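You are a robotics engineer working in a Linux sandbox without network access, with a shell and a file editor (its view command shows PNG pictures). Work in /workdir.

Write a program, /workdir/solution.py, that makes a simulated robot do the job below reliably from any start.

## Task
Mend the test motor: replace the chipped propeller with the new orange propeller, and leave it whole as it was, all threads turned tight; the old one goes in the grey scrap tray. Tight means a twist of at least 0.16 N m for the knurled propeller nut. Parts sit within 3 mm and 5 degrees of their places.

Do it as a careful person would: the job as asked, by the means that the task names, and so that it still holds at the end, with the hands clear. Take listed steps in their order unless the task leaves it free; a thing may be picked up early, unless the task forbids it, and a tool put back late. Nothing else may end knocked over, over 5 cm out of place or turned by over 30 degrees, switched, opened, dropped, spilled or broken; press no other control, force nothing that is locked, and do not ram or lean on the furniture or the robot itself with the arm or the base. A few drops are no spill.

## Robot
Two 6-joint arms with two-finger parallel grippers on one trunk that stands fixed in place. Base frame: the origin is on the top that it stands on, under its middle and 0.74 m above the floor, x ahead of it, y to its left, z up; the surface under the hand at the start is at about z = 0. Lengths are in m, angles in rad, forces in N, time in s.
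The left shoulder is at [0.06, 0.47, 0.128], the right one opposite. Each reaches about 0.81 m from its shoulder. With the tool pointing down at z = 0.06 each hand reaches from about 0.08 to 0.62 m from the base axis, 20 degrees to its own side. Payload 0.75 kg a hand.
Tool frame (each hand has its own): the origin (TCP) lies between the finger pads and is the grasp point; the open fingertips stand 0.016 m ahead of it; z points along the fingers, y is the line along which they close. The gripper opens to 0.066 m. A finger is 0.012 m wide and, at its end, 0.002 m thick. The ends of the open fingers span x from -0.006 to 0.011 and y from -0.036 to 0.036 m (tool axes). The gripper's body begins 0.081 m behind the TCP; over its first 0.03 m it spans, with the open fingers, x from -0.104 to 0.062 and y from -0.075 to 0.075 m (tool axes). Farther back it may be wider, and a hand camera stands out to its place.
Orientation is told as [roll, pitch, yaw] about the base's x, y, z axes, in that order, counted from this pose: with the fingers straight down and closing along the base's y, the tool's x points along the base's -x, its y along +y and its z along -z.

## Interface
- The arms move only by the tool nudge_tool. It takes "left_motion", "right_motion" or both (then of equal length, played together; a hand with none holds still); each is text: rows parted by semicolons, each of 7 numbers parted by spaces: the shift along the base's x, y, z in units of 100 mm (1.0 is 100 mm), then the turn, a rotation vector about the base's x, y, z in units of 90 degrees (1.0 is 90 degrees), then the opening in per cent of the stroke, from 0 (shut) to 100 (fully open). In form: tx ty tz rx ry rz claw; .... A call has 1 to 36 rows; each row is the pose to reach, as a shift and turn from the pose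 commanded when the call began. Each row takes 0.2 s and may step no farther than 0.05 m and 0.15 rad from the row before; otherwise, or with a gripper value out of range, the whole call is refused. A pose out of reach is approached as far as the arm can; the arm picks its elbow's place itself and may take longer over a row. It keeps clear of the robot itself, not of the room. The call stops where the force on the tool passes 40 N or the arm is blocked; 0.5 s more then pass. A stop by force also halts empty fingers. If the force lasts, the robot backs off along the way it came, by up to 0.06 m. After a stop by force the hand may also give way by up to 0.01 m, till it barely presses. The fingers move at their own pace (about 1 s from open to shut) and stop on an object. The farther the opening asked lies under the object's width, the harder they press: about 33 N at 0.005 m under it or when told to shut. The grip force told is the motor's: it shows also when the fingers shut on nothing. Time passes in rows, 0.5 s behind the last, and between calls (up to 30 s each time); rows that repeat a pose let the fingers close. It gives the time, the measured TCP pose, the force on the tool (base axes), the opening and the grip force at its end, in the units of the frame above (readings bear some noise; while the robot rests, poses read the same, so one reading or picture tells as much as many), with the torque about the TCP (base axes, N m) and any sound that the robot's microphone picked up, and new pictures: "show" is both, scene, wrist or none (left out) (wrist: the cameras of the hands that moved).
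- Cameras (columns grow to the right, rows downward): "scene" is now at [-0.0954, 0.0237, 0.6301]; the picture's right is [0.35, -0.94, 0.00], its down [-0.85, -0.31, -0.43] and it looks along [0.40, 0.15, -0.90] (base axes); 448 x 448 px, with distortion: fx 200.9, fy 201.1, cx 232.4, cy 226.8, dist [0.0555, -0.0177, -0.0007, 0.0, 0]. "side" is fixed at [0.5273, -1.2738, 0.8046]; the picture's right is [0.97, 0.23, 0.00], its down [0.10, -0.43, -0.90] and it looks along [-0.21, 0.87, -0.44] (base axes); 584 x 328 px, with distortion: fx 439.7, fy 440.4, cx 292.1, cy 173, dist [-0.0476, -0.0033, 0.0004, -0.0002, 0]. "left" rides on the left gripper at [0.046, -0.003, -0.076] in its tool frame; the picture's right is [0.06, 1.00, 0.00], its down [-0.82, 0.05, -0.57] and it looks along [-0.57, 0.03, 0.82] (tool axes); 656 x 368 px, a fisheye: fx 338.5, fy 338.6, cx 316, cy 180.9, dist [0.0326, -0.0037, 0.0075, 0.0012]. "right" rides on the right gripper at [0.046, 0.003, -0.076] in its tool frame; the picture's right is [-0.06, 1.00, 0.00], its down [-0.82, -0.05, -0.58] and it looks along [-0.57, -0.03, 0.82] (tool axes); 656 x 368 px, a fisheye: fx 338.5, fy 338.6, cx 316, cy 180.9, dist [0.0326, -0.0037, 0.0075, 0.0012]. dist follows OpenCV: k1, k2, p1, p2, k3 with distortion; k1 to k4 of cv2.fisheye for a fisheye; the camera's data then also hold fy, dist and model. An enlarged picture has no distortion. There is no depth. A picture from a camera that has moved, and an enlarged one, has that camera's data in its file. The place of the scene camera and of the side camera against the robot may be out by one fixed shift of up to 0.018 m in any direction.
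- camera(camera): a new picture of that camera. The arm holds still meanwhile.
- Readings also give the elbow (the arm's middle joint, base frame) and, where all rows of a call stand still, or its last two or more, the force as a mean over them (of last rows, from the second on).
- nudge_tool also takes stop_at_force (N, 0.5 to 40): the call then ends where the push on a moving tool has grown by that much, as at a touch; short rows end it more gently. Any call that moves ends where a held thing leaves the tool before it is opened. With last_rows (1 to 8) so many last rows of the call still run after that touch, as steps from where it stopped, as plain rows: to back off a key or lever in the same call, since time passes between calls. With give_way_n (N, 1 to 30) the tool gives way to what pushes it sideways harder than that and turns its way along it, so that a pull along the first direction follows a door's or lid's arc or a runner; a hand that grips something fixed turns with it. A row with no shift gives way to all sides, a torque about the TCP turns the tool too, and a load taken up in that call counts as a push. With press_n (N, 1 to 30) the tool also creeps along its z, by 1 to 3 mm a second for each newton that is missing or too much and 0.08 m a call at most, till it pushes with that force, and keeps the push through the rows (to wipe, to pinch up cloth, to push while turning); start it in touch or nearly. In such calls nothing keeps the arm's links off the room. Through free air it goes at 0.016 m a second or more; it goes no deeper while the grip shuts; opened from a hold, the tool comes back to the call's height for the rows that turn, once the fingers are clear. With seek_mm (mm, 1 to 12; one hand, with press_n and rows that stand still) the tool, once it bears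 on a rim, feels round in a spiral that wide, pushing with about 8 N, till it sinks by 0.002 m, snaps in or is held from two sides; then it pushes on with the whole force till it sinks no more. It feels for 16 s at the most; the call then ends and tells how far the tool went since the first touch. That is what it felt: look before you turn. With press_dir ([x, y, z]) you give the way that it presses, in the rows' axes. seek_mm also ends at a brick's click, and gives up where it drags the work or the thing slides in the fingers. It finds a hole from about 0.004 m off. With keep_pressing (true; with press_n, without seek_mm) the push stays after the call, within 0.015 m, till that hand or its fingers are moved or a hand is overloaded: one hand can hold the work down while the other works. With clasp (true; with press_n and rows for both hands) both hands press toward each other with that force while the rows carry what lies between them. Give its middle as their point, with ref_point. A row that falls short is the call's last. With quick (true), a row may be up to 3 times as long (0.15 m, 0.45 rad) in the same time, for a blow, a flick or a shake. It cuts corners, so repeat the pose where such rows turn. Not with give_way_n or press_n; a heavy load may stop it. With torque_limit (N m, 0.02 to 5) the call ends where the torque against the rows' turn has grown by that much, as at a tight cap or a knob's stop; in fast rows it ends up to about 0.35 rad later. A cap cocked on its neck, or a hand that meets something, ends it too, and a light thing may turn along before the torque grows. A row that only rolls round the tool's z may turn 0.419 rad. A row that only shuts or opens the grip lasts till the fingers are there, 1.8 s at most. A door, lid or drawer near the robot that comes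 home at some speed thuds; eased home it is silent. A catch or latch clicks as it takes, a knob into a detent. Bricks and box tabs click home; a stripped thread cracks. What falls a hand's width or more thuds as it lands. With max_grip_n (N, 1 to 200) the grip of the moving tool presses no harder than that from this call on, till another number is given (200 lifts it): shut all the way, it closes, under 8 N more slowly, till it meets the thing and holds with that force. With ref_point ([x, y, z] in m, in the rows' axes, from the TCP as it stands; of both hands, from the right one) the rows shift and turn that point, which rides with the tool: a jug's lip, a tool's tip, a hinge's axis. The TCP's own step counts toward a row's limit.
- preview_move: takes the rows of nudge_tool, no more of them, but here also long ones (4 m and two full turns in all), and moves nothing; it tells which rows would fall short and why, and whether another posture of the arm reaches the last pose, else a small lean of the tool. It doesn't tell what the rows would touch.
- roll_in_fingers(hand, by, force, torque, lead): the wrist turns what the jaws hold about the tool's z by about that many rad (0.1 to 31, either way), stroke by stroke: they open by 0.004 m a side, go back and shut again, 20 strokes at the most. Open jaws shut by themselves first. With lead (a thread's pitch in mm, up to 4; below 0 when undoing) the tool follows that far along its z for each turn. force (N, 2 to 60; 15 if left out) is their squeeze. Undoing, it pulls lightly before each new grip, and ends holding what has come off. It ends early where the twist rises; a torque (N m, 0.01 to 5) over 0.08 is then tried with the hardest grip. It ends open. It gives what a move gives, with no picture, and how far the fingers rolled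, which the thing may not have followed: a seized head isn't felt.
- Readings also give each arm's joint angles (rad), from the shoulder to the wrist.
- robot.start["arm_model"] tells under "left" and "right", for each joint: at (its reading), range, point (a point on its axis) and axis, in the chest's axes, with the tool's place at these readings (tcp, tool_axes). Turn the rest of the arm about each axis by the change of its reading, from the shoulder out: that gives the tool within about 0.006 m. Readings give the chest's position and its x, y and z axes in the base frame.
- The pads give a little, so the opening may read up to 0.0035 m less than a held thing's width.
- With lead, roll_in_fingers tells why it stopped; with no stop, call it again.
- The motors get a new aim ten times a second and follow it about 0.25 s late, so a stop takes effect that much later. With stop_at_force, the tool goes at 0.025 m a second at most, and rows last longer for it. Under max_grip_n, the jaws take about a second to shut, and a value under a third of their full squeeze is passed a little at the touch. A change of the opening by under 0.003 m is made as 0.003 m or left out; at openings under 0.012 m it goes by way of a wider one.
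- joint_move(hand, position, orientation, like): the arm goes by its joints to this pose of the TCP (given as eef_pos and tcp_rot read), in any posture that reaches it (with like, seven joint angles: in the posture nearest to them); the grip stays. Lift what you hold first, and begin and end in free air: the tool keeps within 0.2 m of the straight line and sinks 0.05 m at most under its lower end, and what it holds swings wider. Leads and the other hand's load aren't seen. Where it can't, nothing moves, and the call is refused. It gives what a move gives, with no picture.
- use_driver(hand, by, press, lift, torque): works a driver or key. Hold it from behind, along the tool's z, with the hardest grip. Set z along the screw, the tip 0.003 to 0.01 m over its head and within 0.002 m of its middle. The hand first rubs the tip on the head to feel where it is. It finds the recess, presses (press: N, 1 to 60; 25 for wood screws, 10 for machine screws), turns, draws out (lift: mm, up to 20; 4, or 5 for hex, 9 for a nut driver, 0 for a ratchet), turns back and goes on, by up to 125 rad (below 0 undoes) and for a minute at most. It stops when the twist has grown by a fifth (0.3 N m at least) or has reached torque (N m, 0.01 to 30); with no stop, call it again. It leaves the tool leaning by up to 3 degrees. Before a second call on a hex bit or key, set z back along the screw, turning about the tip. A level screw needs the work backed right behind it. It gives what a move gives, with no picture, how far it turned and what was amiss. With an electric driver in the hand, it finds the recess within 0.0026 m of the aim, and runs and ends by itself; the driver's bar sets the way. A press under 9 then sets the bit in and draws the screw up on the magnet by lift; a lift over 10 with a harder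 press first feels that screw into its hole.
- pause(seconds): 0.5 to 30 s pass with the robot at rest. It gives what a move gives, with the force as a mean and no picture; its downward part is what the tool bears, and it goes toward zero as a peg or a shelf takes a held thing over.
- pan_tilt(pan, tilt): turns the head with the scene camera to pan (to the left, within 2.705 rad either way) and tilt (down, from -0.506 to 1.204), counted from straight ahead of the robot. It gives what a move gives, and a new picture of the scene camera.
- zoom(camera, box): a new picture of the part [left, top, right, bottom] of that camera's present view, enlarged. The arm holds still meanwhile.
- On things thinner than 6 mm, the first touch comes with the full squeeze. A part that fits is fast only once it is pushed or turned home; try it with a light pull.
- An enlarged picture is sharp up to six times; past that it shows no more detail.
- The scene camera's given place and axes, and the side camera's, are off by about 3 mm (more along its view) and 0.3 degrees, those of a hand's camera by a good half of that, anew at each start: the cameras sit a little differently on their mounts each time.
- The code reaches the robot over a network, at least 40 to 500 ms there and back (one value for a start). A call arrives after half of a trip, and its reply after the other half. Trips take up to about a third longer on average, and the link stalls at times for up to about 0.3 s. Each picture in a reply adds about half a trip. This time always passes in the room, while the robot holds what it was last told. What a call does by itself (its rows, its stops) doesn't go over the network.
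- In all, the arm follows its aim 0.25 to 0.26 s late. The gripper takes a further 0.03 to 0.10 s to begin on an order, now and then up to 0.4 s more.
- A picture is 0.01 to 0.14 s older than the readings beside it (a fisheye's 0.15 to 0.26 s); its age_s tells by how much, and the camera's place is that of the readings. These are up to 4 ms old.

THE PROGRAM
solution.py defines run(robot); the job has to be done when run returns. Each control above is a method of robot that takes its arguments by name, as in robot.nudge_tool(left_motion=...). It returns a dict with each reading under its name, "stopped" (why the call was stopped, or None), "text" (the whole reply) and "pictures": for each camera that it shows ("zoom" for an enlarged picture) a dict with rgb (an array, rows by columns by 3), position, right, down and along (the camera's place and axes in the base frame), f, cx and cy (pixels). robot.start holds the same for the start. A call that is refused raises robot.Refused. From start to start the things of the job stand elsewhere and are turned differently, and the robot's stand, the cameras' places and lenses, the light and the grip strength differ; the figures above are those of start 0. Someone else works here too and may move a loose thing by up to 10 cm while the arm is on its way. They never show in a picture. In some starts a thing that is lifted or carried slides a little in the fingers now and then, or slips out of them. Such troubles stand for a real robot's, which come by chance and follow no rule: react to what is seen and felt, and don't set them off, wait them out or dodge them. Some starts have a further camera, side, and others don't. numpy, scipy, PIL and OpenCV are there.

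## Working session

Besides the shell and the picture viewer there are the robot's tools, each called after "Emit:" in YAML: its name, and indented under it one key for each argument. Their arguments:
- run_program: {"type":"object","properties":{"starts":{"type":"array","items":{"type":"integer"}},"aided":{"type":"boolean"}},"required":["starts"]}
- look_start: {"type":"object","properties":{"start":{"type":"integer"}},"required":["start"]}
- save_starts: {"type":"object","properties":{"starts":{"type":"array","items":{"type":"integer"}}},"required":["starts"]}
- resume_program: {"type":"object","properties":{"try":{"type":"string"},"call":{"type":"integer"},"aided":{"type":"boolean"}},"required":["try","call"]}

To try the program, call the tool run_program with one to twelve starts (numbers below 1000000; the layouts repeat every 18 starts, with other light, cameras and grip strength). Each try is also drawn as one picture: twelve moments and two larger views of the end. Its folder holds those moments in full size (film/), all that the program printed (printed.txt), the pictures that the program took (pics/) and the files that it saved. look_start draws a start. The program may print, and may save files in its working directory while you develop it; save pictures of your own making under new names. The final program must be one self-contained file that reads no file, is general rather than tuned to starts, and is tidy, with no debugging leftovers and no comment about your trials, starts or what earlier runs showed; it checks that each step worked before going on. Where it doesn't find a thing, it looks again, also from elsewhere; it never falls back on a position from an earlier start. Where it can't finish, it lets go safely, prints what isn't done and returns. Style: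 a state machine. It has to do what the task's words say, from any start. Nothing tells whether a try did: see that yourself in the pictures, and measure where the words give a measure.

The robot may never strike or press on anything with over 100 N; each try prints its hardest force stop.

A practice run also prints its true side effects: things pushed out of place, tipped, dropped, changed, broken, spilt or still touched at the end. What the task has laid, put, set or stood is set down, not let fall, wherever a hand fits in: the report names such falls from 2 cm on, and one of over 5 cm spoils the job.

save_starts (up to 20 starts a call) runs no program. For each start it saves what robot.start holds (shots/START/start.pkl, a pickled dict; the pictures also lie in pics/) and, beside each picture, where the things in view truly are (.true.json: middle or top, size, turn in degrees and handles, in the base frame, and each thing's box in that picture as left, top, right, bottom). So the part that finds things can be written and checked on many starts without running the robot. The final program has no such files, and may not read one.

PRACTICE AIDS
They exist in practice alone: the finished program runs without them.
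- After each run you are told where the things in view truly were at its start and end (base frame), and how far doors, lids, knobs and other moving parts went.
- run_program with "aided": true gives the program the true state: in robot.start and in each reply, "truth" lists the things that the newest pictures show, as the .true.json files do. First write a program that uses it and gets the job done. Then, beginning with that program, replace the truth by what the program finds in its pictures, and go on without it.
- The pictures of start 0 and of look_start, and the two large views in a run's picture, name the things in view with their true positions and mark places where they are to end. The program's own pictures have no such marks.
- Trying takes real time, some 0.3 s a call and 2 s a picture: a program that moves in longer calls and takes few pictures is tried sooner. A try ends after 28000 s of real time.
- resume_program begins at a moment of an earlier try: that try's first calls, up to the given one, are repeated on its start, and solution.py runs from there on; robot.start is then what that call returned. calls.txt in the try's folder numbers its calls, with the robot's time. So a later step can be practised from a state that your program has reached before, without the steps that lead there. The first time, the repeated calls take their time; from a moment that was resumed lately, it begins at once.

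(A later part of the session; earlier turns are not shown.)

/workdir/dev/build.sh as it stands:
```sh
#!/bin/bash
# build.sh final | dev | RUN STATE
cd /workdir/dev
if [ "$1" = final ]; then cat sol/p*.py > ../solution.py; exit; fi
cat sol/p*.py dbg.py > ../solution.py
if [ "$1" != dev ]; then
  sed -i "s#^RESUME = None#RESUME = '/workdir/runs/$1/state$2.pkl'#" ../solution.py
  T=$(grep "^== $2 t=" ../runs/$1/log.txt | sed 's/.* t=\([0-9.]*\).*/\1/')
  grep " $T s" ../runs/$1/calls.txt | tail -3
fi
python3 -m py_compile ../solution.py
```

```bash
cd /workdir; cat dev/sol/p0_head.py dev/sol/p5_arm.py dev/sol/p6_eyes.py
```

```text
"""Replace the chipped propeller of the test motor, with the left arm.

The grid of the cutting mat tells where the hand's camera truly is, so all places
are kept in the frame of that grid.  Lengths are in m, angles in rad, forces in N.
"""
import math
from collections import Counter
from dataclasses import dataclass
from enum import Enum, auto

import cv2
import numpy as np
from scipy.spatial.transform import Rotation

UP = np.array([0.0, 0.0, 1.0])
FINGERS_DOWN = np.diag([-1.0, 1.0, -1.0])


class Trouble(Exception):
    """A step did not work out."""


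# ---------------------------------------------------------------- geometry

def turn_by(vector):
    return Rotation.from_rotvec(vector).as_matrix()


def turn_of(matrix):
    return Rotation.from_matrix(matrix).as_rotvec()


def tool_axes(yaw, pitch=0.0):
    """The hand's camera looks toward yaw; pitch swings the fingertips that way, about their closing line."""
    return turn_by(yaw * UP) @ turn_by([0, -pitch, 0]) @ FINGERS_DOWN


def yaw_of(axes):
    return math.atan2(-axes[0, 1], axes[1, 1])


def pitch_of(axes):
    return math.atan2(-axes[2, 0], -axes[2, 2])


def heading(yaw):
    return np.array([math.cos(yaw), math.sin(yaw), 0.0])


def bearing(vector):
    return math.atan2(vector[1], vector[0])


def nearest(angle, to=0.0, period=2 * math.pi):
    return to + (angle - to + period / 2) % period - period / 2


def at(place, z):
    return np.array([place[0], place[1], z], float)


def apart(a, b):
    return math.hypot(a[0] - b[0], a[1] - b[1])


def box_gap(points, place, yaw, box):
    """How far the nearest point is from a level box (half length, half width, bottom, top); below zero inside."""
    half_length, half_width, bottom, top = box
    local = (points - at(place, place[2] + (bottom + top) / 2)) @ turn_by(yaw * UP)
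    beyond = np.abs(local) - [half_length, half_width, (top - bottom) / 2]
    return float(np.min(np.linalg.norm(np.maximum(beyond, 0), axis=1) + np.minimum(beyond.max(1), 0)))


def robust_fit(residuals, scale, prior, start=None):
    """Least squares that shrugs off outliers; the unknowns are drawn toward zero by their prior."""
    pull = 1 / np.asarray(prior, float) ** 2
    x = np.zeros(len(pull)) if start is None else np.array(start, float)
    for k in range(8):
        r = residuals(x)
        slope = np.column_stack([(residuals(x + 1e-5 * e) - r) / 1e-5 for e in np.eye(len(x))])
        weight = 1 / (1 + (r / (scale * max(1.0, 4 / (1 + k)))) ** 2) ** 2 / scale ** 2
        weighted = (slope * weight[:, None]).T
        x -= np.linalg.solve(weighted @ slope + np.diag(pull), weighted @ r + pull * x)
    return x, residuals(x)


# ---------------------------------------------------------------- the arm

JOINTS = [0, 1, 3, 4, 5, 6]
SHOULDER, ELBOW, ROLL = 1, 2, 5
ROLL_RANGE = 3.03
FULL_GAP = 0.066
STRETCH = 0.585          # the wrist's distance from the shoulder up to which the arm steers well
HAND_LENGTH = 0.2        # from the wrist to the TCP


class Arm:
    """An arm steered by its joints, so that their sag and friction can be made up for.

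    place and axes are the tool's true pose: the reading with the error that the camera last showed.
    """

    def __init__(self, robot, side):
        self.robot, self.side = robot, side
        model = robot.start["arm_model"][side]
        chest, frame = np.array(robot.start["chest position"]), np.array(robot.start["chest axes"]).T
        self.pivots = chest + np.array(model["point"])[JOINTS] @ frame.T
        self.hinges = np.array(model["axis"])[JOINTS] @ frame.T
        self.hinges /= np.linalg.norm(self.hinges, axis=1, keepdims=True)
        self.rest, self.ranges = np.array(model["at"])[JOINTS], np.array(model["range"])[JOINTS].T
        self.rest_place = chest + frame @ model["tcp"]
        self.rest_axes = Rotation.from_matrix(frame @ np.array(model["tool_axes"]).T).as_matrix()
        self.shoulder = self.pivots[SHOULDER]
        self.place_error, self.axes_error = np.zeros(3), np.eye(3)
        self.learnt_lag = np.zeros((2, 6))
        self.opening, self.heard = 100, ""
        self.note(robot.start)
        self.aim = None

    def note(self, reply):
        def read(name):
            return np.array(reply[f"{self.side}_{name}"], float)

        self.read_place = read("eef_pos")
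        self.read_axes = Rotation.from_euler("xyz", read("tcp_rot")).as_matrix() @ FINGERS_DOWN
        self.joints = self.solve(self.read_place, self.read_axes, read("joint angles")[JOINTS])
        self.force, self.twist = read("force"), float(read("wrist_torque")[2])
        self.width, self.still = float(read("gripper_width")), False
        self.heard += str(reply.get("heard") or "")

    def come_to_rest(self):
        """Pictures are older than their readings, so they are taken only once the arm has stood for a while."""
        if not self.still:
            self.note(self.robot.pause(seconds=0.5))
            self.still = True

    @property
    def place(self):
        return self.read_place + self.place_error

    @property
    def axes(self):
        return self.axes_error @ self.read_axes

    def forward(self, joints):
        """The tool's place and axes, and their slopes, at these joint angles."""
        axes, shift, pivots, hinges = np.eye(3), np.zeros(3), [], []
        for pivot, hinge, change in zip(self.pivots, self.hinges, joints - self.rest):
            pivots.append(axes @ pivot + shift)
            hinges.append(axes @ hinge)
            turn = turn_by(hinge * change)
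            shift, axes = shift + axes @ (pivot - turn @ pivot), axes @ turn
        place = axes @ self.rest_place + shift
        return place, axes @ self.rest_axes, np.hstack([np.cross(hinges, place - np.array(pivots)), hinges]).T

    def solve(self, place, axes, joints):
        joints = joints.copy()
        for _ in range(40):
            here, facing, slopes = self.forward(joints)
            error = np.r_[place - here, turn_of(axes @ facing.T)]
            if np.abs(error).max() < 1e-6:
                break
            step = np.linalg.solve(slopes.T @ slopes + 1e-6 * np.eye(6), slopes.T @ error)
            joints += step * min(1.0, 0.2 / np.abs(step).max())
        return joints

    def posture(self, place, axes):
        """Joint angles that put the tool truly at this pose."""
        seed = self.joints.copy()
        seed[0] = -bearing(place - self.shoulder)
        seed[ROLL] = nearest(yaw_of(axes) + seed[0])
        return self.solve(place - self.place_error, self.axes_error.T @ axes, seed)

    def stretch(self, place, axes):
        """How far the wrist is from the shoulder at this pose."""
        wrist = place - self.place_error - HAND_LENGTH * self.axes_error.T @ axes[:, 2]
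        return float(np.linalg.norm(wrist - self.shoulder))

    def reaching(self, place, yaw, pitch=0.0, about=None, limit=STRETCH):
        """The tool's axes, with as little outward lean (about a level line) as brings the place within reach."""
        across = bearing(place - self.shoulder) - math.pi / 2
        hinge = heading(across if about is None else nearest(about, across, math.pi))
        for lean in np.arange(0, 0.7, 0.005):
            axes = turn_by(lean * hinge) @ tool_axes(yaw, pitch)
            if self.stretch(place, axes) < limit:
                return axes
        raise Trouble("a place is out of reach")

    def can_take(self, place, axes):
        """Whether a pose lies well within the arm's reach and the ranges of its joints."""
        if self.stretch(place, axes) > STRETCH:
            return False
        joints = self.posture(place, axes)
        return bool(np.all((joints > self.ranges[0] + 0.12) & (joints < self.ranges[1] - 0.12)))

    def roll_for(self, place, yaw):
        """The last joint's angle at which the tool has this yaw."""
        return nearest(yaw - bearing(place - self.shoulder))

    def lags(self, joints):
        """How far each joint's aim leads it when it moves backward (first row) or forward."""
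        far = apart(self.forward(joints)[0], self.shoulder) - 0.26
        sag = np.array([-0.7, -11 - 60 * far, -7.5, 0, 1.5, 0]) / 1000
        friction = np.array([2.9, 14 + 25 * far, 8.5, 2.5, 5, 3]) / 1000
        return np.array([sag - friction, sag + friction]) + self.learnt_lag

    def send(self, rows, **options):
        """Play rows of shift, turn and opening; gives why they were stopped, if they were."""
        text = ";".join(" ".join(f"{x:.6f}" for x in (*shift * 10, *turn / (math.pi / 2), opening))
                        for shift, turn, opening in rows)
        try:
            reply = self.robot.nudge_tool(**{f"{self.side}_motion": text}, **options)
        except self.robot.Refused as refusal:
            self.aim = None
            raise Trouble(f"a move was refused ({refusal})")
        self.note(reply)
        if reply["stopped"]:
            self.aim = None
        return reply["stopped"]

    def take_aim(self):
        """Make the commanded pose known again: a move by the joints to where the arm already is."""
        self.aim = self.joints + self.lags(self.joints).mean(0)
        place, axes, _ = self.forward(self.aim)
        try:
            self.note(self.robot.joint_move(
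                hand=self.side, position=place.tolist(), like=np.insert(self.aim, 2, 0).tolist(),
                orientation=Rotation.from_matrix(axes @ FINGERS_DOWN).as_euler("xyz").tolist()))
        except self.robot.Refused:
            self.aim = self.joints.copy()

    def follow(self, aims, openings=None, **options):
        """Aim the joints at these angles in turn, with rows between them where a step is too long."""
        if self.aim is None:
            self.take_aim()
        steps = []
        for before, aim, opening in zip([self.aim] + aims, aims, openings or [self.opening] * len(aims)):
            motion = self.forward((before + aim) / 2)[2] @ (aim - before)
            count = math.ceil(max(np.linalg.norm(motion[:3]) / 0.045, np.linalg.norm(motion[3:]) / 0.14, 1))
            steps += [(before + (aim - before) * k / count, opening) for k in range(1, count + 1)]
        for first in range(0, len(steps), 22):
            place, axes, _ = self.forward(self.aim)
            poses = [(*self.forward(aim)[:2], opening) for aim, opening in steps[first:first + 22]]
            self.aim = steps[first + len(poses) - 1][0]
            stopped = self.send([(p - place, turn_of(a @ axes.T), opening) for p, a, opening in poses], **options)
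            if stopped:
                raise Trouble(f"a move was stopped ({stopped})")

    def sparing(self, move):
        """The same small move with the stiffest joints left still, where others can stand in."""
        slopes = self.forward(self.joints)[2] * np.array([5, 5, 1, 0.15, 0.15, 0.15])[:, None]
        free = np.ones(6, bool)
        for joint, least in ((SHOULDER, 0.004), (ELBOW, 0.002)):
            if abs(move[joint]) < least:
                free[joint] = False
                move[free] += np.linalg.lstsq(slopes[:, free], slopes[:, joint] * move[joint], rcond=None)[0]
                move[joint] = 0
        return np.where(np.abs(move) < np.array([0.0005, 0, 0, 0.0015, 0.0015, 0.004]), 0, move)

    def go(self, place, axes, pace=0.025):
        """Move the wrist along a straight line, each joint aimed ahead by its lag."""
        if self.aim is None:
            self.take_aim()
        start, goal = self.joints, self.posture(place, axes)
        if abs(goal[ROLL]) > ROLL_RANGE:
            raise Trouble("the wrist cannot turn that far")
        move, path = goal - start, []
        (here, facing, _), (there, to_face, _) = self.forward(start), self.forward(goal)
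        turn = abs(move[ROLL] - move[0]) + np.linalg.norm(to_face[:, 2] - facing[:, 2])
        count = math.ceil(max(np.linalg.norm(there - here) / pace, turn / 0.11, 1))
        for t in np.arange(1, count + 1) / count:
            between = self.forward(start + t * move)[1]
            wrist = (1 - t) * (here - HAND_LENGTH * facing[:, 2]) + t * (there - HAND_LENGTH * to_face[:, 2])
            path.append(self.solve(wrist + HAND_LENGTH * between[:, 2], between, start + t * move))
        if count == 1:
            path = [start + self.sparing(move)]
        aims, lag = [], self.aim - start
        for before, joints in zip([start] + path, path):
            lags, way = self.lags(joints), np.sign(np.round(joints - before, 4))
            resting = 0.8 * np.clip(lag, *lags) + 0.2 * lags.mean(0)
            lag = np.where(way == 0, resting, np.where(way > 0, lags[1], lags[0]))
            aims.append(joints + lag)
        self.follow(aims)
        missed = np.clip(path[-1] - self.joints, -0.006, 0.006) * (0.45 if count == 1 else 0.2)
        self.learnt_lag = np.clip(self.learnt_lag + np.array([way < 0, way > 0]) * missed, -0.015, 0.015)

    def settle(self, place, axes, within=0.0005, height=0.001, tries=8):
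        """Move till the tool is that near to a pose."""
        for _ in range(tries):
            if (apart(place, self.place) < within and abs(place[2] - self.place[2]) < height
                    and np.linalg.norm(turn_of(axes @ self.axes.T)) < 0.012 + 5 * within):
                return
            self.go(place, axes, pace=0.01)

    def slide(self, place, axes, step=0.003):
        """Go up or down in short, steered steps; gives False where something is in the way."""
        way, learnt, stalls = np.sign(place[2] - self.place[2]), self.learnt_lag.copy(), 0
        for _ in range(40):
            height = self.place[2]
            left = (place[2] - height) * way
            if left < 0.0007:
                return True
            self.go(at(place, height + way * min(step, left)), axes)
            resistance = -way * self.force[2]
            stalls = stalls + 1 if resistance > 11 and (self.place[2] - height) * way < 0.4 * min(step, left) else 0
            if stalls > 1 or resistance > 22:
                break
        self.learnt_lag = learnt
        return False

    def press(self, force, until):
        """Push down harder and harder, up to a force, till that sound is heard; then draw back."""
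        depth, stopped = 0.0, None
        while not stopped and until not in self.heard and self.force[2] < force and depth < 0.06:
            step = 0.002 if self.force[2] < 15 else 0.0012
            depth, stopped = depth + step, self.send([(-step * UP, np.zeros(3), self.opening)])
        self.send([((depth + 0.012) * k / 4 * UP, np.zeros(3), self.opening) for k in range(1, 5)])
        self.aim = None

    def grip(self, gap, force=15):
        """Work the fingers, with the arm aimed so that it neither pushes nor sinks meanwhile."""
        if self.aim is None:
            self.take_aim()
        lags, before = self.lags(self.joints), self.opening
        aim = self.joints + np.clip(self.aim - self.joints, *(0.3 * lags + 0.7 * lags.mean(0)))
        self.opening = min(100.0, 100 * gap / FULL_GAP)
        self.follow([aim, aim], [before, self.opening], max_grip_n=force)

    def roll(self, to, pace=0.41, **options):
        """Turn the last joint alone to that angle; gives why it stopped short, if it did."""
        if self.aim is None:
            self.take_aim()
        angle = to - self.aim[ROLL]
        turn, count = self.forward(self.aim)[2][3:, ROLL] * angle, max(1, math.ceil(abs(angle) / pace))
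        self.aim = np.r_[self.aim[:ROLL], to]
        return self.send([(np.zeros(3), turn * k / count, self.opening) for k in range(1, count + 1)], **options)


# ---------------------------------------------------------------- looking

BENCH = np.array([0.34, 0.14, 0.0])      # the middle of what the arm can work on
BENCH_HALF = 0.34


class Eyes:
    """The hand's camera and the scene camera, with their pictures put into the grid's frame."""

    def __init__(self, robot, arm):
        self.robot, self.arm = robot, arm
        self.lens = View(robot.start["pictures"][arm.side])
        self.told_mount = arm.axes.T @ (self.lens.place - arm.place)
        self.mount, self.mount_axes, self.mount_fit = self.told_mount, arm.axes.T @ self.lens.axes, 0.0
        self.head, self.head_shift, self.head_turn = None, np.zeros(3), np.eye(3)
        self.mat = np.array([[-1.0, -1.0], [1.0, 1.0]])
        self.fixed = False
        self.measure_mount(self.lens, arm.place, arm.axes)

    def on_mat(self, x, y):
        return (x > self.mat[0, 0]) & (x < self.mat[1, 0]) & (y > self.mat[0, 1]) & (y < self.mat[1, 1])

    def measure_mount(self, view, place, axes):
        """Learn where the camera sits on the hand from where it shows the open fingers."""
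        if self.arm.width > FULL_GAP - 0.0005:
            offset, share = finger_offset(view, place, axes)
            if share > self.mount_fit:
                self.mount, self.mount_fit = self.told_mount - offset, share

    def hand_view(self, picture):
        """A picture of the hand's camera, posed by the arm's known error; and the tool's pose as read."""
        view, arm = View(picture), self.arm
        axes = arm.read_axes if "dist" not in picture else view.axes @ self.mount_axes.T
        place = view.place - axes @ self.told_mount
        if "dist" in picture and self.mount_fit < 0.9:
            self.measure_mount(view, place, axes)
        view.place = place + arm.place_error + arm.axes_error @ axes @ self.mount
        view.axes = arm.axes_error @ view.axes
        return view, place, axes

    def look(self):
        """A picture from the hand; where it shows the grid, the arm learns its true pose from it."""
        side = self.arm.side
        self.arm.come_to_rest()
        view, place, axes = self.hand_view(self.robot.camera(camera=side)["pictures"][side])
        self.fixed = register(view, self.on_mat)
        if self.fixed:
            true_axes = view.axes @ self.mount_axes.T
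            self.arm.axes_error = true_axes @ axes.T
            self.arm.place_error = view.place - true_axes @ self.mount - place
        return view

    def zoom(self, camera, wide, point, half):
        middle = wide.project(point)
        half = np.clip(half * wide.focal[0] / np.linalg.norm(point - wide.place), wide.size[0] / 12, wide.size[1] / 2 - 1)
        middle = np.clip(middle, half, wide.size - half)
        return self.robot.zoom(camera=camera, box=[int(x) for x in (*middle - half, *middle + half)])["pictures"]["zoom"]

    def close_up(self, point, half=0.024):
        """An enlarged picture from the hand."""
        self.arm.come_to_rest()
        self.lens.place, self.lens.axes = self.arm.place + self.arm.axes @ self.mount, self.arm.axes @ self.mount_axes
        return self.hand_view(self.zoom(self.arm.side, self.lens, point, half))[0]

    def head_view(self, picture):
        view = View(picture)
        view.place, view.axes = view.place + self.head_shift, self.head_turn @ view.axes
        return view

    def turn_head(self, pan, tilt):
        self.head_shift, self.head_turn = np.zeros(3), np.eye(3)
        self.head = View(self.robot.pan_tilt(pan=pan, tilt=tilt)["pictures"]["scene"])

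    def overview(self, point=BENCH, half=BENCH_HALF):
        """An enlarged picture from the head."""
        return self.head_view(self.zoom("scene", self.head, point, half))

    def correct_head(self, view, shift, turn):
        """Shift and turn a picture from the head, and all that follow."""
        self.head_shift, self.head_turn = self.head_shift + shift, turn @ self.head_turn
        for each in (view, self.head):
            each.place, each.axes = each.place + shift, turn @ each.axes

    def register_head(self, view):
        place, axes = view.place, view.axes
        found = register(view, self.on_mat)
        shift, turn = view.place - place, view.axes @ axes.T
        view.place, view.axes = place, axes
        self.correct_head(view, shift, turn)
        return found

    def find_mat(self, view, near):
        """Note the bounds of the mat round a place; gives a plan with the room that is free on it."""
        plan = Plan(view, BENCH, 0.42, 0.003)
        green = (plan.draw(is_green(view.rgb).astype(np.float32)) > 0.5) & plan.seen
        green = cv2.morphologyEx(green.astype(np.uint8), cv2.MORPH_OPEN, np.ones((3, 3), np.uint8))
        labels = cv2.connectedComponents(green, connectivity=4)[1]
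        counts = np.bincount(labels[(plan.distance(near) < 0.2) & (green > 0)], minlength=2)
        if counts.max() < 500:
            raise Trouble("the mat does not show")
        mat = labels == counts.argmax()
        self.mat = np.array([[f(plan.x[mat]), f(plan.y[mat])] for f in (np.min, np.max)]) + [[-0.006], [0.006]]
        mat = cv2.morphologyEx((green & self.on_mat(plan.x, plan.y)).astype(np.uint8), cv2.MORPH_CLOSE, np.ones((3, 3), np.uint8))
        plan.room = cv2.distanceTransform(mat, cv2.DIST_L2, 5) * plan.cell
        return plan
```

```bash
cd /workdir; cat dev/sol/p1_view.py dev/sol/p2_grid.py dev/sol/p3_edges.py dev/sol/p4_find.py
```

```text
# ---------------------------------------------------------------- cameras

class View:
    """A picture with its lens and the camera's pose."""

    def __init__(self, picture):
        self.rgb = np.asarray(picture["rgb"])
        self.size = np.array(self.rgb.shape[1::-1])
        self.place = np.array(picture["position"], float)
        u, _, vt = np.linalg.svd(np.column_stack([picture[k] for k in ("right", "down", "along")]))
        self.axes = u @ vt
        self.focal = np.array([picture["f"], picture.get("fy", picture["f"])], float)
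        self.centre = np.array([picture["cx"], picture["cy"]], float)
        self.model = picture.get("model")
        self.dist = picture.get("dist")
        self.tone = 50 * np.log(self.rgb.astype(np.float32) + 12)

    def pixels(self, points):
        """Pixels of points given in the camera's axes."""
        x, y, z = np.moveaxis(points, -1, 0)
        if self.model == "fisheye":
            r = np.hypot(x, y) + 1e-12
            t = np.arctan2(r, z)
            gain = t * np.polyval([*self.dist[3::-1], 1], t * t) / r
            u, v = x * gain, y * gain
        else:
            u, v = x / np.maximum(z, 1e-4), y / np.maximum(z, 1e-4)
            if self.model:
                k1, k2, p1, p2, k3 = self.dist
                r2 = np.minimum(u * u + v * v, 3.0)
                gain = np.polyval([k3, k2, k1, 1], r2)
                u, v = (u * gain + 2 * p1 * u * v + p2 * (r2 + 2 * u * u),
                        v * gain + 2 * p2 * u * v + p1 * (r2 + 2 * v * v))
        return np.stack([u, v], -1) * self.focal + self.centre

    def project(self, points):
        return self.pixels((np.asarray(points, float) - self.place) @ self.axes)

    def rays(self, pixels):
        """Unit directions of pixels, found by walking along the lens model."""
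        slopes = np.zeros_like(pixels, float)
        for _ in range(30):
            rays = np.column_stack([slopes, np.ones(len(slopes))])
            slopes += (pixels - self.pixels(rays)) / self.focal
        return rays / np.linalg.norm(rays, axis=1, keepdims=True) @ self.axes.T

    def shows(self, pixels, margin=0):
        return np.all((pixels >= margin) & (pixels <= self.size - 1 - margin), axis=-1)

    def along_ray(self, points, z):
        """The points at height z that look the same as the given ones."""
        rays = points - self.place
        return self.place + rays * (z - self.place[2]) / rays[..., 2:]

    def outline(self, points, tangents):
        """Pixels and unit normals of points on a curve."""
        pixels = self.project(points)
        step = self.project(points + 1e-4 * tangents) - pixels
        step /= np.linalg.norm(step, axis=1, keepdims=True) + 1e-12
        return pixels, np.column_stack([step[:, 1], -step[:, 0]])


def sample(image, pixels, border=cv2.BORDER_REPLICATE):
    pixels = np.asarray(pixels, np.float32)
    return cv2.remap(image, pixels[..., 0], pixels[..., 1], cv2.INTER_LINEAR, borderMode=border)


class Plan:
    """A level square, on which pictures are drawn as seen from above."""

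    def __init__(self, view, centre, half, cell):
        self.cell = cell
        steps = np.arange(-round(half / cell), round(half / cell) + 1) * cell
        self.x, self.y = np.meshgrid(centre[0] + steps, centre[1] + steps, indexing="ij")
        self.z = centre[2]
        self.pixels = view.project(np.dstack([self.x, self.y, np.full_like(self.x, self.z)]))
        self.seen = view.shows(self.pixels)

    def draw(self, image):
        return sample(image, self.pixels)

    def distance(self, place):
        return np.hypot(self.x - place[0], self.y - place[1])

    def best(self, score):
        k = np.unravel_index(score.argmax(), score.shape)
        return np.array([self.x[k], self.y[k], self.z]), float(score[k])


def is_green(rgb):
    r, g, b = cv2.split(cv2.GaussianBlur(rgb.astype(np.float32), (0, 0), 1.2) + 2)
    return (g > 1.17 * r) & (g > b) & (b > 0.5 * g) & (g > 25)


# ---------------------------------------------------------------- the mat's grid

FINE, COARSE = 0.01, 0.05


def grid_lines(view):
    """Two layers: how much lighter the mat is than its surroundings, and where it shows."""
    mask = cv2.erode(is_green(view.rgb).astype(np.uint8), np.ones((5, 5), np.uint8)).astype(np.float32)
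    grey = view.rgb.astype(np.float32).sum(2) + 10
    base = cv2.GaussianBlur(grey * mask, (0, 0), 4) / (cv2.GaussianBlur(mask, (0, 0), 4) + 1e-4)
    return np.dstack([np.clip(grey / (base + 1e-3) - 1, -0.15, 0.25) * mask, mask])


def grid_patches(view, lines, on_mat, cells):
    """Windowed patches of the mat from above: middle, x values, y values and line pattern."""
    middle = np.round(view.place + view.axes[:, 2] * view.place[2] * 0.6, 3)
    plan = Plan(view, at(middle, 0), 0.24, 0.001)
    both = plan.draw(lines) * (plan.seen & on_mat(plan.x, plan.y))[..., None]
    window = np.outer(*[np.hanning(cells + 2)[1:-1]] * 2)
    starts = range(0, len(both) - cells, cells // 2)
    for i in starts:
        for j in starts:
            pattern, weight = (both[i:i + cells, j:j + cells, k] * window for k in (0, 1))
            total = weight.sum()
            if total > 0.45 * window.sum():
                xs, ys = plan.x[i:i + cells, 0], plan.y[0, j:j + cells]
                middle = np.array([weight.sum(1) @ xs, weight.sum(0) @ ys, 0]) / total
                yield middle, xs, ys, (pattern - weight * pattern.sum() / total) / total


def on_table(view, change, rays):
    """Where rays meet the table, once the camera is shifted and turned by change."""
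    place, rays = view.place + change[:3], rays @ (turn_by(change[3:]) @ view.axes).T
    return place[:2] - rays[:, :2] * (place[2] / rays[:, 2])[:, None]


def move_view(view, change):
    view.place, view.axes = view.place + change[:3], turn_by(change[3:]) @ view.axes


def match_line_spacing(view, lines, on_mat):
    """Set the camera's height and axes by the spacing and direction of the lines."""
    sweep, found = np.arange(-24.0, 25.0), []
    for middle, xs, ys, pattern in grid_patches(view, lines, on_mat, 56):
        for axis in (0, 1):
            fx, fy = sweep + (axis == 0) / FINE, sweep + (axis == 1) / FINE
            power = np.abs(np.exp(-2j * np.pi * np.outer(fx, xs)) @ pattern @ np.exp(-2j * np.pi * np.outer(ys, fy)))
            i, j = np.unravel_index(power.argmax(), power.shape)
            if 0 < min(i, j) and max(i, j) < len(sweep) - 1 and power[i, j] > 0.002:
                found.append([*middle, axis, fx[i] + peak_offset(*power[i - 1:i + 2, j]),
                              fy[j] + peak_offset(*power[i, j - 1:j + 2])])
    if len(found) < 8:
        return False
    found = np.array(found)
    pick = np.arange(len(found)), found[:, 3].astype(int)
    rays = [(found[:, :3] + step - view.place) @ view.axes for step in ([0, 0, 0], [0.002, 0, 0], [0, 0.002, 0])]

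    def residuals(x):
        here, along_x, along_y = (on_table(view, np.r_[0, 0, x], r)[pick] / (0.002 * FINE) for r in rays)
        return np.r_[along_x - here - found[:, 4], along_y - here - found[:, 5]]

    move_view(view, np.r_[0, 0, robust_fit(residuals, 1.5, [0.015, 0.1, 0.1, 0.1])[0]])
    return True


def match_line_places(view, lines, on_mat):
    """Move the camera till the fine lines lie on whole centimetres; gives the share that does."""
    patches = list(grid_patches(view, lines, on_mat, 36))
    if len(patches) < 25:
        return 0.0
    middles = np.array([patch[0] for patch in patches])
    waves = np.array([[pattern.sum(1) @ np.exp(2j * np.pi * xs / FINE), pattern.sum(0) @ np.exp(2j * np.pi * ys / FINE)]
                      for _, xs, ys, pattern in patches])
    weight = np.minimum(np.abs(waves) / (np.median(np.abs(waves)) + 1e-12), 1.3)
    common = np.angle((np.exp(1j * np.angle(waves)) * weight).sum(0)) * FINE / (2 * np.pi)
    wanted = middles[:, :2] - np.angle(waves) * FINE / (2 * np.pi) + common
    rays = (middles - view.place) @ view.axes
    change, left = robust_fit(lambda x: (nearest(on_table(view, x, rays) - wanted, 0, FINE) * weight).ravel(),
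                              0.0004, [0.02, 0.02, 0.01, 0.05, 0.05, 0.05])
    move_view(view, change - np.r_[common, 0, 0, 0, 0])
    return float(np.mean(np.abs(left) < 0.0008 * weight.ravel()))


def match_coarse_lines(view, lines, on_mat):
    """Shift the camera by whole fine cells till the bold lines lie on multiples of their spacing."""
    count = round(COARSE / FINE)
    votes = np.zeros((2, count))
    for _, xs, ys, pattern in grid_patches(view, lines, on_mat, 36):
        for axis, (values, profile) in enumerate(((xs, pattern.sum(1)), (ys, pattern.sum(0)))):
            line = np.round(values / FINE).astype(int)
            close = np.abs(values / FINE - line) < 0.16
            np.add.at(votes[axis], line[close] % count, profile[close])
    view.place = view.place - at(votes.argmax(1) * FINE, 0)


def register(view, on_mat):
    """Correct a view's pose by the grid, at once or by way of the lines' spacing; else it stays as it was."""
    place, axes, lines = view.place, view.axes, grid_lines(view)
    best, pose = 0.78, None
    for rounds in (0, 2):
        view.place, view.axes = place, axes
        if best < 0.92 and all(match_line_spacing(view, lines, on_mat) for _ in range(rounds)):
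            share = [match_line_places(view, lines, on_mat) for _ in range(3)][-1]
            if share > best:
                best, pose = share, (view.place, view.axes)
    view.place, view.axes = pose or (place, axes)
    if pose:
        match_coarse_lines(view, lines, on_mat)
        view.place = at(nearest(view.place[:2], place[:2], COARSE), view.place[2])
    return pose is not None


# ---------------------------------------------------------------- edges and shapes

def peak_offset(before, peak, after):
    return 0.5 * (before - after) / np.minimum(before - 2 * peak + after, -1e-12)


def fit_edges(view, model, prior, reaches, rising=False):
    """Fit the unknowns of model, which gives pixels and normals, to the picture's edges.

    Gives the unknowns and the share of the outline that lies on an edge.
    """
    image, x, share = cv2.GaussianBlur(view.tone, (0, 0), 0.8), np.zeros(len(prior)), 0.0
    for reach in reaches:
        pixels, normals = model(x)
        steps = np.arange(-reach - 1, reach + 1.01, 0.5)
        across = sample(image, pixels[:, None] + steps[None, :, None] * normals[:, None])
        steps, rise = steps[2:-2], across[:, 4:] - across[:, :-4]
        rise = rise.mean(2) if rising else np.linalg.norm(rise, axis=2)
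        k = np.clip((rise * np.exp(-0.5 * (steps / reach / 1.2) ** 2)).argmax(1), 1, len(steps) - 2)
        before, peak, after = (rise[np.arange(len(k)), k + j] for j in (-1, 0, 1))
        good = (peak > 4) & (peak >= before) & (peak >= after) & view.shows(pixels, reach)
        if good.sum() < 8:
            return x, 0.0
        edge = pixels + (steps[k] + 0.5 * peak_offset(before, peak, after))[:, None] * normals
        x, left = robust_fit(lambda x: ((model(x)[0] - edge) * normals).sum(1)[good], max(0.7, reach / 4), prior, x)
        share = float(np.sum(np.abs(left) < max(1.2, reach / 3)) / len(good))
    return x, share


def polyline(corners, counts):
    """Points and tangents along straight edges."""
    points, tangents = [], []
    for a, b, count in zip(corners, corners[1:], counts):
        points.append(a + np.linspace(0.08, 0.92, count)[:, None] * (b - a))
        tangents.append(np.tile((b - a) / np.linalg.norm(b - a), (count, 1)))
    return np.vstack(points), np.vstack(tangents)


def rectangle(centre, yaw, half_length, half_width):
    along, across = heading(yaw) * half_length, heading(yaw + math.pi / 2) * half_width
    corners = [centre + i * along + j * across for i, j in ((1, 1), (-1, 1), (-1, -1), (1, -1), (1, 1))]
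    return polyline(corners, [round(half / 0.0015) for half in (half_length, half_width) * 2])


def circles(centre, radii, count=72):
    angles = np.arange(count) * 2 * math.pi / count
    spokes = np.column_stack([np.cos(angles), np.sin(angles), 0 * angles])
    return np.vstack([centre + r * spokes for r in radii]), np.tile(np.cross(UP, spokes), (len(radii), 1))


def edge_field(view, plan):
    """Edge directions from above, as vectors of the doubled angle whose length levels off at one."""
    image = cv2.GaussianBlur(plan.draw(view.tone), (0, 0), 1.3)
    gx, gy = (cv2.Sobel(image, cv2.CV_32F, j, i, scale=1.3 / 8) for i, j in ((1, 0), (0, 1)))
    strength = ((gx * gx + gy * gy).sum(2) + 4) / (plan.seen + np.float32(1e-9))
    return (gx * gx - gy * gy).sum(2) / strength, (2 * gx * gy).sum(2) / strength


def mean_over(layer, cell, points, weights=1.0):
    """For each place of a plan, the weighted mean of a layer over points laid round that place."""
    half = int(np.abs(points[:, :2]).max() / cell) + 3
    kernel = np.zeros((2 * half + 1,) * 2, np.float32)
    np.add.at(kernel, tuple((np.round(points[:, :2] / cell).astype(int) + half).T), weights / len(points))
    return cv2.filter2D(np.float32(layer), -1, cv2.GaussianBlur(kernel, (0, 0), 0.6), borderType=cv2.BORDER_CONSTANT)


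def votes(field, cell, points, tangents):
    """For each place of a plan, how well an outline round it follows the edges (up to one)."""
    x, y = tangents[:, 0], tangents[:, 1]
    return mean_over(field[0], cell, points, y * y - x * x) + mean_over(field[1], cell, points, -2 * x * y)


# ---------------------------------------------------------------- finding things

PLATE_HALF, PLATE_TOP = 0.0635, 0.012
BLADE_HEIGHT, SHAFT_TIP, TIP_RADIUS = 0.083, 0.122, 0.00295
TRAY_HALVES, TRAY_RIM, TRAY_FLOOR = (0.134, 0.0415), 0.022, 0.004
SPINNER_SHAPE = np.array([[0, 19.9], [8, 19.6], [16, 19.3], [22, 17.3], [28, 15.2], [33, 13.9], [38, 11.5],
                          [42, 8.8], [45, 6.0], [47, 3.2], [48, 0]]) / 1000
BLADE_SHAPE = np.array([[20, 6.6], [40, 10.5], [55, 11.5], [70, 11.1], [90, 9.2], [105, 6.5]]) / 1000
FINGER_SHAPE = np.array([[11.4, 43.6, 0.6], [8.9, 33, 17.4], [-1.3, 33, 17.4], [-6.3, 33, -12.1]]) / 1000


def orangeness(rgb):
    r, g, b = cv2.split(cv2.GaussianBlur(rgb.astype(np.float32), (0, 0), 0.7) + 4)
    return np.clip((r / g - 1.42) / 0.2, 0, 1) * (g > 1.1 * b) * (r > 60)


def greyness(rgb):
    r, g, b = cv2.split(cv2.GaussianBlur(rgb.astype(np.float32), (0, 0), 1.0) + 4)
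    return ((r > 0.85 * g) & (r < 1.55 * b)).astype(np.float32)


def tint_round(view, bore):
    """Green over red and blue over green on the face round a bore."""
    r, g, b = np.median(sample(view.rgb, view.project(circles(bore, (0.0055, 0.0065))[0])[None])[0], 0) + 4.0
    return np.array([g / r, b / g])


def is_black(rgb):
    return (cv2.GaussianBlur(rgb, (0, 0), 1.0).max(2) < 85) & ~is_green(rgb)


def finger_offset(view, place, axes):
    """Where the open fingers show, in the tool's axes, against where they should; and how well they fit."""
    def model(x):
        sides = []
        for side in (1, -1):
            points, tangents = polyline(FINGER_SHAPE * [1, side, 1], (25, 25, 35))
            sides.append(view.outline(place + (points + x) @ axes.T, -side * tangents @ axes.T))
        return tuple(np.vstack(part) for part in zip(*sides))

    return fit_edges(view, model, [0.003] * 3, (12, 6, 3, 2), rising=True)


def find_rectangle(view, guess, span, halves, yaws, cell, solid=False):
    """The best level, grey rectangle near a guess: its middle, its yaw and the share of its edges that shows.

    Of a solid one, the lower edges that face the camera count as well.
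    """
    def edges(middle, yaw):
        points, tangents = rectangle(middle, yaw, *halves)
        facing = (np.cross(tangents, UP) * (view.place - points)).sum(1) > 0.15 * view.place[2]
        lower = facing & solid
        return np.vstack([points, points[lower] * [1, 1, 0]]), np.vstack([tangents, tangents[lower]])

    plan = Plan(view, guess, span + math.hypot(*halves) + 0.02, cell)
    field, grey, found = edge_field(view, plan), plan.draw(greyness(view.rgb)), []
    for yaw in yaws:
        inside = np.vstack([rectangle(np.zeros(3), yaw, halves[0] - k, halves[1] - k)[0] for k in (0.008, 0.02)])
        points, tangents = edges(guess, yaw)
        score = votes(field, cell, view.along_ray(points, guess[2]) - guess, tangents) + 0.3 * mean_over(grey, cell, inside)
        found.append((*plan.best(np.where(plan.distance(guess) <= span, score, -1)), yaw))
    middle, _, yaw = max(found, key=lambda entry: entry[1])
    points, tangents = edges(middle, yaw)

    def model(x):
        turn = turn_by(x[2] * UP).T
        return view.outline((points - middle) @ turn + middle + at(x, 0), tangents @ turn)

    x, share = fit_edges(view, model, [0.005, 0.005, 0.05], (5, 3, 2))
    return middle + at(x, 0), yaw + x[2], share


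def find_plate(view, guess, span, yaw=None):
    """The middle and yaw of the stand's plate, and the share of its edges that shows."""
    halves, guess = (PLATE_HALF, PLATE_HALF), at(guess, PLATE_TOP)
    if yaw is None:
        guess, yaw, _ = find_rectangle(view, guess, span, halves, np.radians(np.arange(0, 90, 4)), 0.002, True)
        span = 0.02
    return find_rectangle(view, guess, span, halves, yaw + np.radians(np.arange(-6, 7, 1.5)), 0.001, True)


def blade_points(yaw, radii):
    return np.outer(np.r_[radii, -np.asarray(radii)], heading(yaw))


def blade_direction(view, hub):
    """The yaw of the blades round a hub, and how fully orange they show along it.

    What is black may be a finger in front of a blade, so it counts neither for nor against.
    """
    def mean_at(layer, points, yaws):
        pixels = view.project(hub + points @ Rotation.from_rotvec(-np.outer(yaws, UP)).as_matrix())
        return (sample(layer, pixels) * view.shows(pixels)).mean(1)

    orange, yaws = orangeness(view.rgb), np.radians(np.arange(0, 180, 1.0))
    fullness = mean_at(orange, blade_points(0, np.arange(0.035, 0.09, 0.002)), yaws)
    yaws = yaws[fullness.argmax()] + np.radians(np.arange(-18, 18, 0.2))
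    blade = np.array([[r, k * np.interp(r, *BLADE_SHAPE.T), 0]
                      for r in np.arange(0.024, 0.1, 0.003) for k in np.linspace(-0.97, 0.97, 25)])
    evidence = orange - (1 - orange) * ~is_black(view.rgb)
    return yaws[mean_at(evidence, np.vstack([blade, -blade]), yaws).argmax()], float(fullness.max())


def propeller_candidates(view, guess, span, count=5):
    """Middles of the long orange things on the table, the likeliest first."""
    plan = Plan(view, guess, span + 0.15, 0.002)
    orange, score = plan.draw(orangeness(view.rgb)) * plan.seen, -1
    for yaw in np.radians(np.arange(0, 180, 3)):
        blades = blade_points(yaw, np.arange(0.02, 0.112, 0.002))
        beside = heading(yaw + math.pi / 2) * 0.02
        around = np.vstack([blades + beside, blades - beside, np.tile(blade_points(yaw, np.arange(0.12, 0.14, 0.002)), (5, 1))])
        score = np.maximum(score, mean_over(orange, plan.cell, blades) - mean_over(orange, plan.cell, around))
    score = np.where(plan.distance(guess) <= span, score, -1)
    for _ in range(count):
        place, best = plan.best(score)
        if best > 0.3:
            yield place
        score[plan.distance(place) < 0.06] = -1


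def ring_votes(view, radii, guess, span, cell):
    plan = Plan(view, guess, span + max(radii) + 5 * cell, cell)
    score = votes(edge_field(view, plan), cell, *circles(np.zeros(3), radii, 360))
    return plan.best(np.where(plan.distance(guess) <= span, score, -1))


def find_ring(view, radii, guess, span, slack=0.0, cell=0.00025):
    """The middle of a level ring near a guess whose height is known within slack, and how well it fits."""
    heights = guess[2] + 0.002 * np.arange(-round(slack / 0.002), round(slack / 0.002) + 1)
    middle, score = max((ring_votes(view, radii, view.along_ray(guess, z), span, cell) for z in heights),
                        key=lambda entry: entry[1])
    reach = max(2, round(0.0005 * view.focal[0] / np.linalg.norm(middle - view.place)))
    x, _ = fit_edges(view, lambda x: view.outline(*circles(middle + x, radii)),
                     [0.003, 0.003, max(slack, 1e-5)], (reach + 1, reach))
    return middle + x, score


def ring_on_shaft(view, radii, axis, heights):
    """The height at which a ring sits on the shaft, and how well it fits."""
    middle, score = max((ring_votes(view, radii, at(axis, z), 0.0003, 0.00025) for z in heights), key=lambda entry: entry[1])
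    x, _ = fit_edges(view, lambda x: view.outline(*circles(middle + x, radii)), [0.0002, 0.0002, 0.002], (4, 3))
    return middle[2] + x[2], score


def ring_tilt(view, radii, middle, hinge):
    """The middle of a ring that may be tilted about a hinge, and that tilt."""
    points, tangents = circles(np.zeros(3), radii)

    def model(x):
        turn = turn_by(x[3] * hinge).T
        return view.outline(middle + x[:3] + points @ turn, tangents @ turn)

    x, _ = fit_edges(view, model, [0.003, 0.003, 0.003, 0.2], (8, 5, 3))
    return middle + x[:3], x[3]


def spinner_outline(view, top):
    """Pixels and outward normals of the outline of a spinner with its point at top."""
    depth = SPINNER_SHAPE[-1, 0]
    surface = np.vstack([circles(UP * (z - depth), [r], 90)[0] for z, r in SPINNER_SHAPE])
    pixels = view.project(top + surface)
    normals = circles(np.zeros(3), [1.0], 90)[0][:, :2]
    return pixels[(pixels @ normals.T).argmax(0)], normals


def find_spinner(view, guess, span, slack=0.0):
    """The point of an upright spinner near a guess whose height is known within slack, and how well it fits."""
    pixels, _ = spinner_outline(view, guess)
    middle = guess - UP * SPINNER_SHAPE[-1, 0] / 2
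    rim = view.along_ray(view.place + view.rays(pixels), middle[2])
    sides = np.roll(rim, -3, 0) - np.roll(rim, 3, 0)
    plan = Plan(view, middle, span + 0.045, 0.0007)
    score = votes(edge_field(view, plan), plan.cell, rim - middle, sides / np.linalg.norm(sides, axis=1)[:, None])
    score += 0.5 * mean_over(plan.draw(greyness(view.rgb)), plan.cell, 0.8 * (rim - middle))
    top = at(plan.best(np.where(plan.distance(middle) <= span, score, -1))[0], guess[2])
    x, share = fit_edges(view, lambda x: spinner_outline(view, top + x), [0.003, 0.003, max(slack, 1e-5)], (10, 6, 4))
    return top + x, share


def likeness(before, after, place, half):
    """How alike two pictures show the edges round a place (up to one)."""
    plans = [(view, Plan(view, place, half, 0.001)) for view in (before, after)]
    a, b = (np.ravel(edge_field(view, plan)) for view, plan in plans)
    return float(a @ b / np.linalg.norm(a) / np.linalg.norm(b))
```

```bash
cd /workdir; cat dev/dbg.py dev/ed.py dev/show.py; ls runs | tail -30
```

```text
# ================= development wrapper
import pickle, traceback, os
np.set_printoptions(precision=1, suppress=True, linewidth=200)
RESUME = None
VERBOSE = 1
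def log(*a):
    with open('log.txt', 'a') as f: print(*a, file=f)
_print = print
def print(*a, file=None):
    if file: return _print(*a, file=file)
    _print(*a); log('!!', *a)
class Proxy:
    def __init__(s, robot):
        s._r = robot; s.start = robot.start; s.Refused = robot.Refused; s.t = robot.start.get('time_s', 0); s.truth = {}; s.n = 0
    def __getattr__(s, k):
        f = getattr(s._r, k)
        def g(**kw):
            r = f(**kw); s.t = r.get('time_s', s.t); s.n += 1
            for o in r.get('truth') or []: s.truth[o['name']] = dict(o, t=s.t)
            for l in r.get('text', '').split('\n'):
                if 'sound' in l.lower() or 'heard' in l.lower(): log('      SOUND', s.t, l, {k: v for k, v in r.items() if 'hear' in k or 'sound' in k})
            if r.get('stopped'): log('      STOP', s.t, k, r['stopped'])
            return r
        return g
def mm(x): return np.round(np.asarray(x, float) * 1000, 1)
def wrap(owner, name, after):
    f = owner[name] if isinstance(owner, dict) else getattr(owner, name)
    def g(*a, **k):
        r = f(*a, **k)
        try: after(r, *a, **k)
        except Exception: traceback.print_exc()
        return r
    if isinstance(owner, dict): owner[name] = g
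    else: setattr(owner, name, g)
def run(robot):
    P = Proxy(robot); G = globals(); G = Job.work.__globals__
    def say(*a): log('   ', *a)
    wrap(Eyes, 'look', lambda r, e: say('look', P.t, e.fixed, mm(e.arm.place_error), np.degrees(turn_of(e.arm.axes_error)), 'tcp', mm(e.arm.place)))
    wrap(G, 'blade_direction', lambda r, *a: say('blades', round(math.degrees(r[0]), 1), round(r[1], 2)))
    wrap(G, 'find_rectangle', lambda r, v, g, sp, h, *a: h is TRAY_HALVES and say('trayshare', round(r[2], 2)))
    wrap(G, 'likeness', lambda r, *a: say('likeness', round(r, 2)))
    _rest = Arm.come_to_rest
    def come_to_rest(a):
        p, st = a.read_place, a.still; _rest(a)
        if not st and np.abs(a.read_place - p).max() > 0.0004: say('creep', mm(a.read_place - p))
    Arm.come_to_rest = come_to_rest
    import zlib
    def pose(v):
        with open('poses.txt', 'a') as f: f.write(f'{zlib.crc32(np.ascontiguousarray(v.rgb).tobytes())} {P.t} ' + ' '.join(f'{x:.6f}' for x in np.r_[v.place, v.axes.ravel()]) + '\n')
    for nm in ('look', 'close_up', 'overview'): wrap(Eyes, nm, lambda r, *a, **k: pose(r))
    wrap(G, 'ring_tilt', lambda r, v, rad, m, *a: say('tilt', mm(r[0] - m), round(math.degrees(r[1]), 1)))
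    wrap(G, 'ring_on_shaft', lambda r, *a: say('onshaft', mm(r[0]), round(r[1], 2)))
    wrap(G, 'find_ring', lambda r, v, rad, g, *a, **k: len(rad) == 1 and say('tip', mm(r[0][:2]), 'd', mm(r[0] - g)[:2], round(r[1], 2)))
    wrap(Arm, 'press', lambda r, a, *b, **k: say('press', P.t, r, 'tcp', mm(a.place), 'F', a.force, mm(a.width)))
    wrap(G, 'find_plate', lambda r, *a: say('plate', mm(r[0][:2]), round(math.degrees(r[1]), 1), round(r[2], 2)))
    wrap(Part, 'find', lambda r, p, v, g, *a, **k: (k.get('cell') != 0.0006 or r[1] > 0.5) and say('find', p.name, mm(r[0]), 'd', mm(r[0] - g), round(r[1], 2)))
    wrap(Job, 'approach', lambda r, j, p, *a: say('approach', mm(p.place), np.degrees(r)))
    wrap(Job, 'likely_places', lambda r, *a: say('likely', [mm(x) for x in r]))
    wrap(Job, 'see_tray', lambda r, j, *a: say('tray', mm(j.tray[0]), round(math.degrees(j.tray[1]), 1)))
    wrap(Job, 'check_hold', lambda r, j: say('hold', r, mm(j.hold), round(math.degrees(j.hold_skew), 1)))
    wrap(Job, 'choose_stance', lambda r, j: say('stance', np.degrees(j.stance), 'mount', mm(j.eyes.mount - j.eyes.told_mount), round(j.eyes.mount_fit, 2), 'mat', mm(j.eyes.mat).ravel()))
    wrap(Arm, 'slide', lambda r, a, p, *b, **k: say('slide', P.t, r, mm(p - a.place), 'z', mm(a.place[2]), 'F', a.force))
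    wrap(Arm, 'settle', lambda r, a, p, *b, **k: say('settle', P.t, mm(p - a.place)))
    wrap(Arm, 'grip', lambda r, a, g, *b: say('grip', P.t, mm(g), mm(a.width), 'tcp', mm(a.place), 'F', a.force))
    wrap(Arm, 'roll', lambda r, a, to, **k: say('roll', P.t, round(to, 2), round(a.joints[ROLL], 3), 'T', a.twist, 'tcp', mm(a.place), 'F', a.force, mm(a.width)))
    if RESUME:
        job = pickle.load(open(RESUME, 'rb')) if False else None
        job = Job.__new__(Job); job.__dict__ = unpack(pickle.load(open(RESUME, 'rb')), P)
    else:
        job = Job(P)
    step = job.next_step; count = [0]
    def next_step():
        st, part = step(); count[0] += 1
        names = ('stand', 'nut', 'washer', 'spinner', 'propeller')
        log(f'== {count[0]} t={P.t} {st.name} {part.name if part else ""}', ' '.join(f"[{n.split()[0][:5]}{n.split()[-1][:3]} {mm(o['centre'])} {o['yaw']:.0f} {o['tilt']:.0f}]" for n, o in P.truth.items() if any(k in n for k in names) and 'centre' in o))
        pickle.dump(pack(job), open(f'state{count[0]}.pkl', 'wb'))
        return st, part
    job.next_step = next_step
    job.work()
def pack(job):
    parts = [k for k, v in job.__dict__.items() if isinstance(v, Part) and k not in ('held', 'lost')]
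    def p(v):
        if isinstance(v, Part): return ('PART', [k for k in parts if getattr(job, k) is v][0])
        if isinstance(v, (Arm, Eyes, View, Plan)): return ('OBJ', type(v).__name__, {k: p(x) for k, x in v.__dict__.items() if k not in ('robot', 'arm', 'tone')})
        if isinstance(v, list): return [p(x) for x in v]
        return v
    return {k: p(v) for k, v in job.__dict__.items() if k not in ('robot', 'next_step', 'visits') and k not in parts}, {k: getattr(job, k).__dict__ for k in parts}
def unpack(data, robot):
    d, ps = data; parts = {}
    for k, v in ps.items(): parts[k] = Part.__new__(Part); parts[k].__dict__ = v
    def u(v):
        if isinstance(v, tuple) and len(v) and isinstance(v[0], str) and v[0] == 'PART': return parts[v[1]]
        if isinstance(v, tuple) and len(v) and isinstance(v[0], str) and v[0] == 'OBJ':
            c = dict(Arm=Arm, Eyes=Eyes, View=View, Plan=Plan)[v[1]]; o = c.__new__(c); o.__dict__ = {k: u(x) for k, x in v[2].items()}
            if c is View: o.tone = 50 * np.log(o.rgb.astype(np.float32) + 12)
            return o
        if isinstance(v, list): return [u(x) for x in v]
        return v
    d = {k: u(v) for k, v in d.items()}; d.update(parts, robot=robot, visits=Counter())
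    d['arm'].robot = d['eyes'].robot = robot; d['eyes'].arm = d['arm']
    return d
def sub(f, a, b):
    f='/workdir/dev/'+{'J':'sol/p7_job.py','A':'sol/p5_arm.py','F':'sol/p4_find.py','E':'sol/p6_eyes.py','V':'sol/p1_view.py','H':'sol/p0_head.py','G':'sol/p2_grid.py','X':'sol/p3_edges.py','D':'dbg.py'}.get(f,f)
    s=open(f).read(); assert s.count(a)==1, (f,s.count(a),a); open(f,'w').write(s.replace(a,b))
exec(open('/workdir/dev/sol.py').read())
r,t0,t1=sys.argv[1],float(sys.argv[2]),float(sys.argv[3])
fs=[]
for f in sorted(glob.glob(f'/workdir/runs/{r}/pics/*.png'), key=lambda f:int(os.path.basename(f).split('_')[0])):
    try: v=load(f)
    except Exception: continue
    if v.t is not None and t0<=v.t<=t1: fs.append(f); print(os.path.basename(f), v.t)
os.system(f'python3 /workdir/dev/mont.py {sys.argv[4] if len(sys.argv)>4 else 3} {sys.argv[5] if len(sys.argv)>5 else 330} '+' '.join(fs))
032_start45
032_start47
032_start53
033_start0
034_start0
034_start1
035_start0
035_start1
036_start0
036_start1
037_start1
038_start0
038_start2
038_start3
039_start11
039_start3
039_start4
039_start5
039_start7
039_start9
040_start10
040_start12
040_start13
040_start14
040_start15
040_start16
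040_start17
040_start6
040_start8
040_start9
```

```bash
cd /workdir; sed -n 396,412p dev/sol/p7_job.py; dev/build.sh dev
```

```text
        """Clear the view, then find the stand and the mat."""
        arm, eyes = self.arm, self.eyes
        self.park_other_arm()
        if not self.held:
            arm.grip(FULL_GAP)
        self.rest()
        tries = (self.visits[State.SURVEY, None] - 1) % 4
        eyes.turn_head(0.33 + 0.15 * math.sin(2 * tries), 1.0 - 0.05 * tries)
        view = eyes.overview()
        stand, yaw, _ = find_plate(view, BENCH, 0.26)
        eyes.find_mat(view, stand)
        eyes.register_head(view)
        stand, yaw, share = find_plate(view, stand, 0.04)
        blades, orange = blade_direction(view, at(stand, BLADE_HEIGHT)) if self.stance is None else (self.blade_yaw, 1)
        if share < 0.35 or orange < 0.4:
            raise Trouble("the motor does not show")
        self.stand, self.blade_yaw = at(stand, 0), nearest(yaw, blades, math.pi / 2)
```

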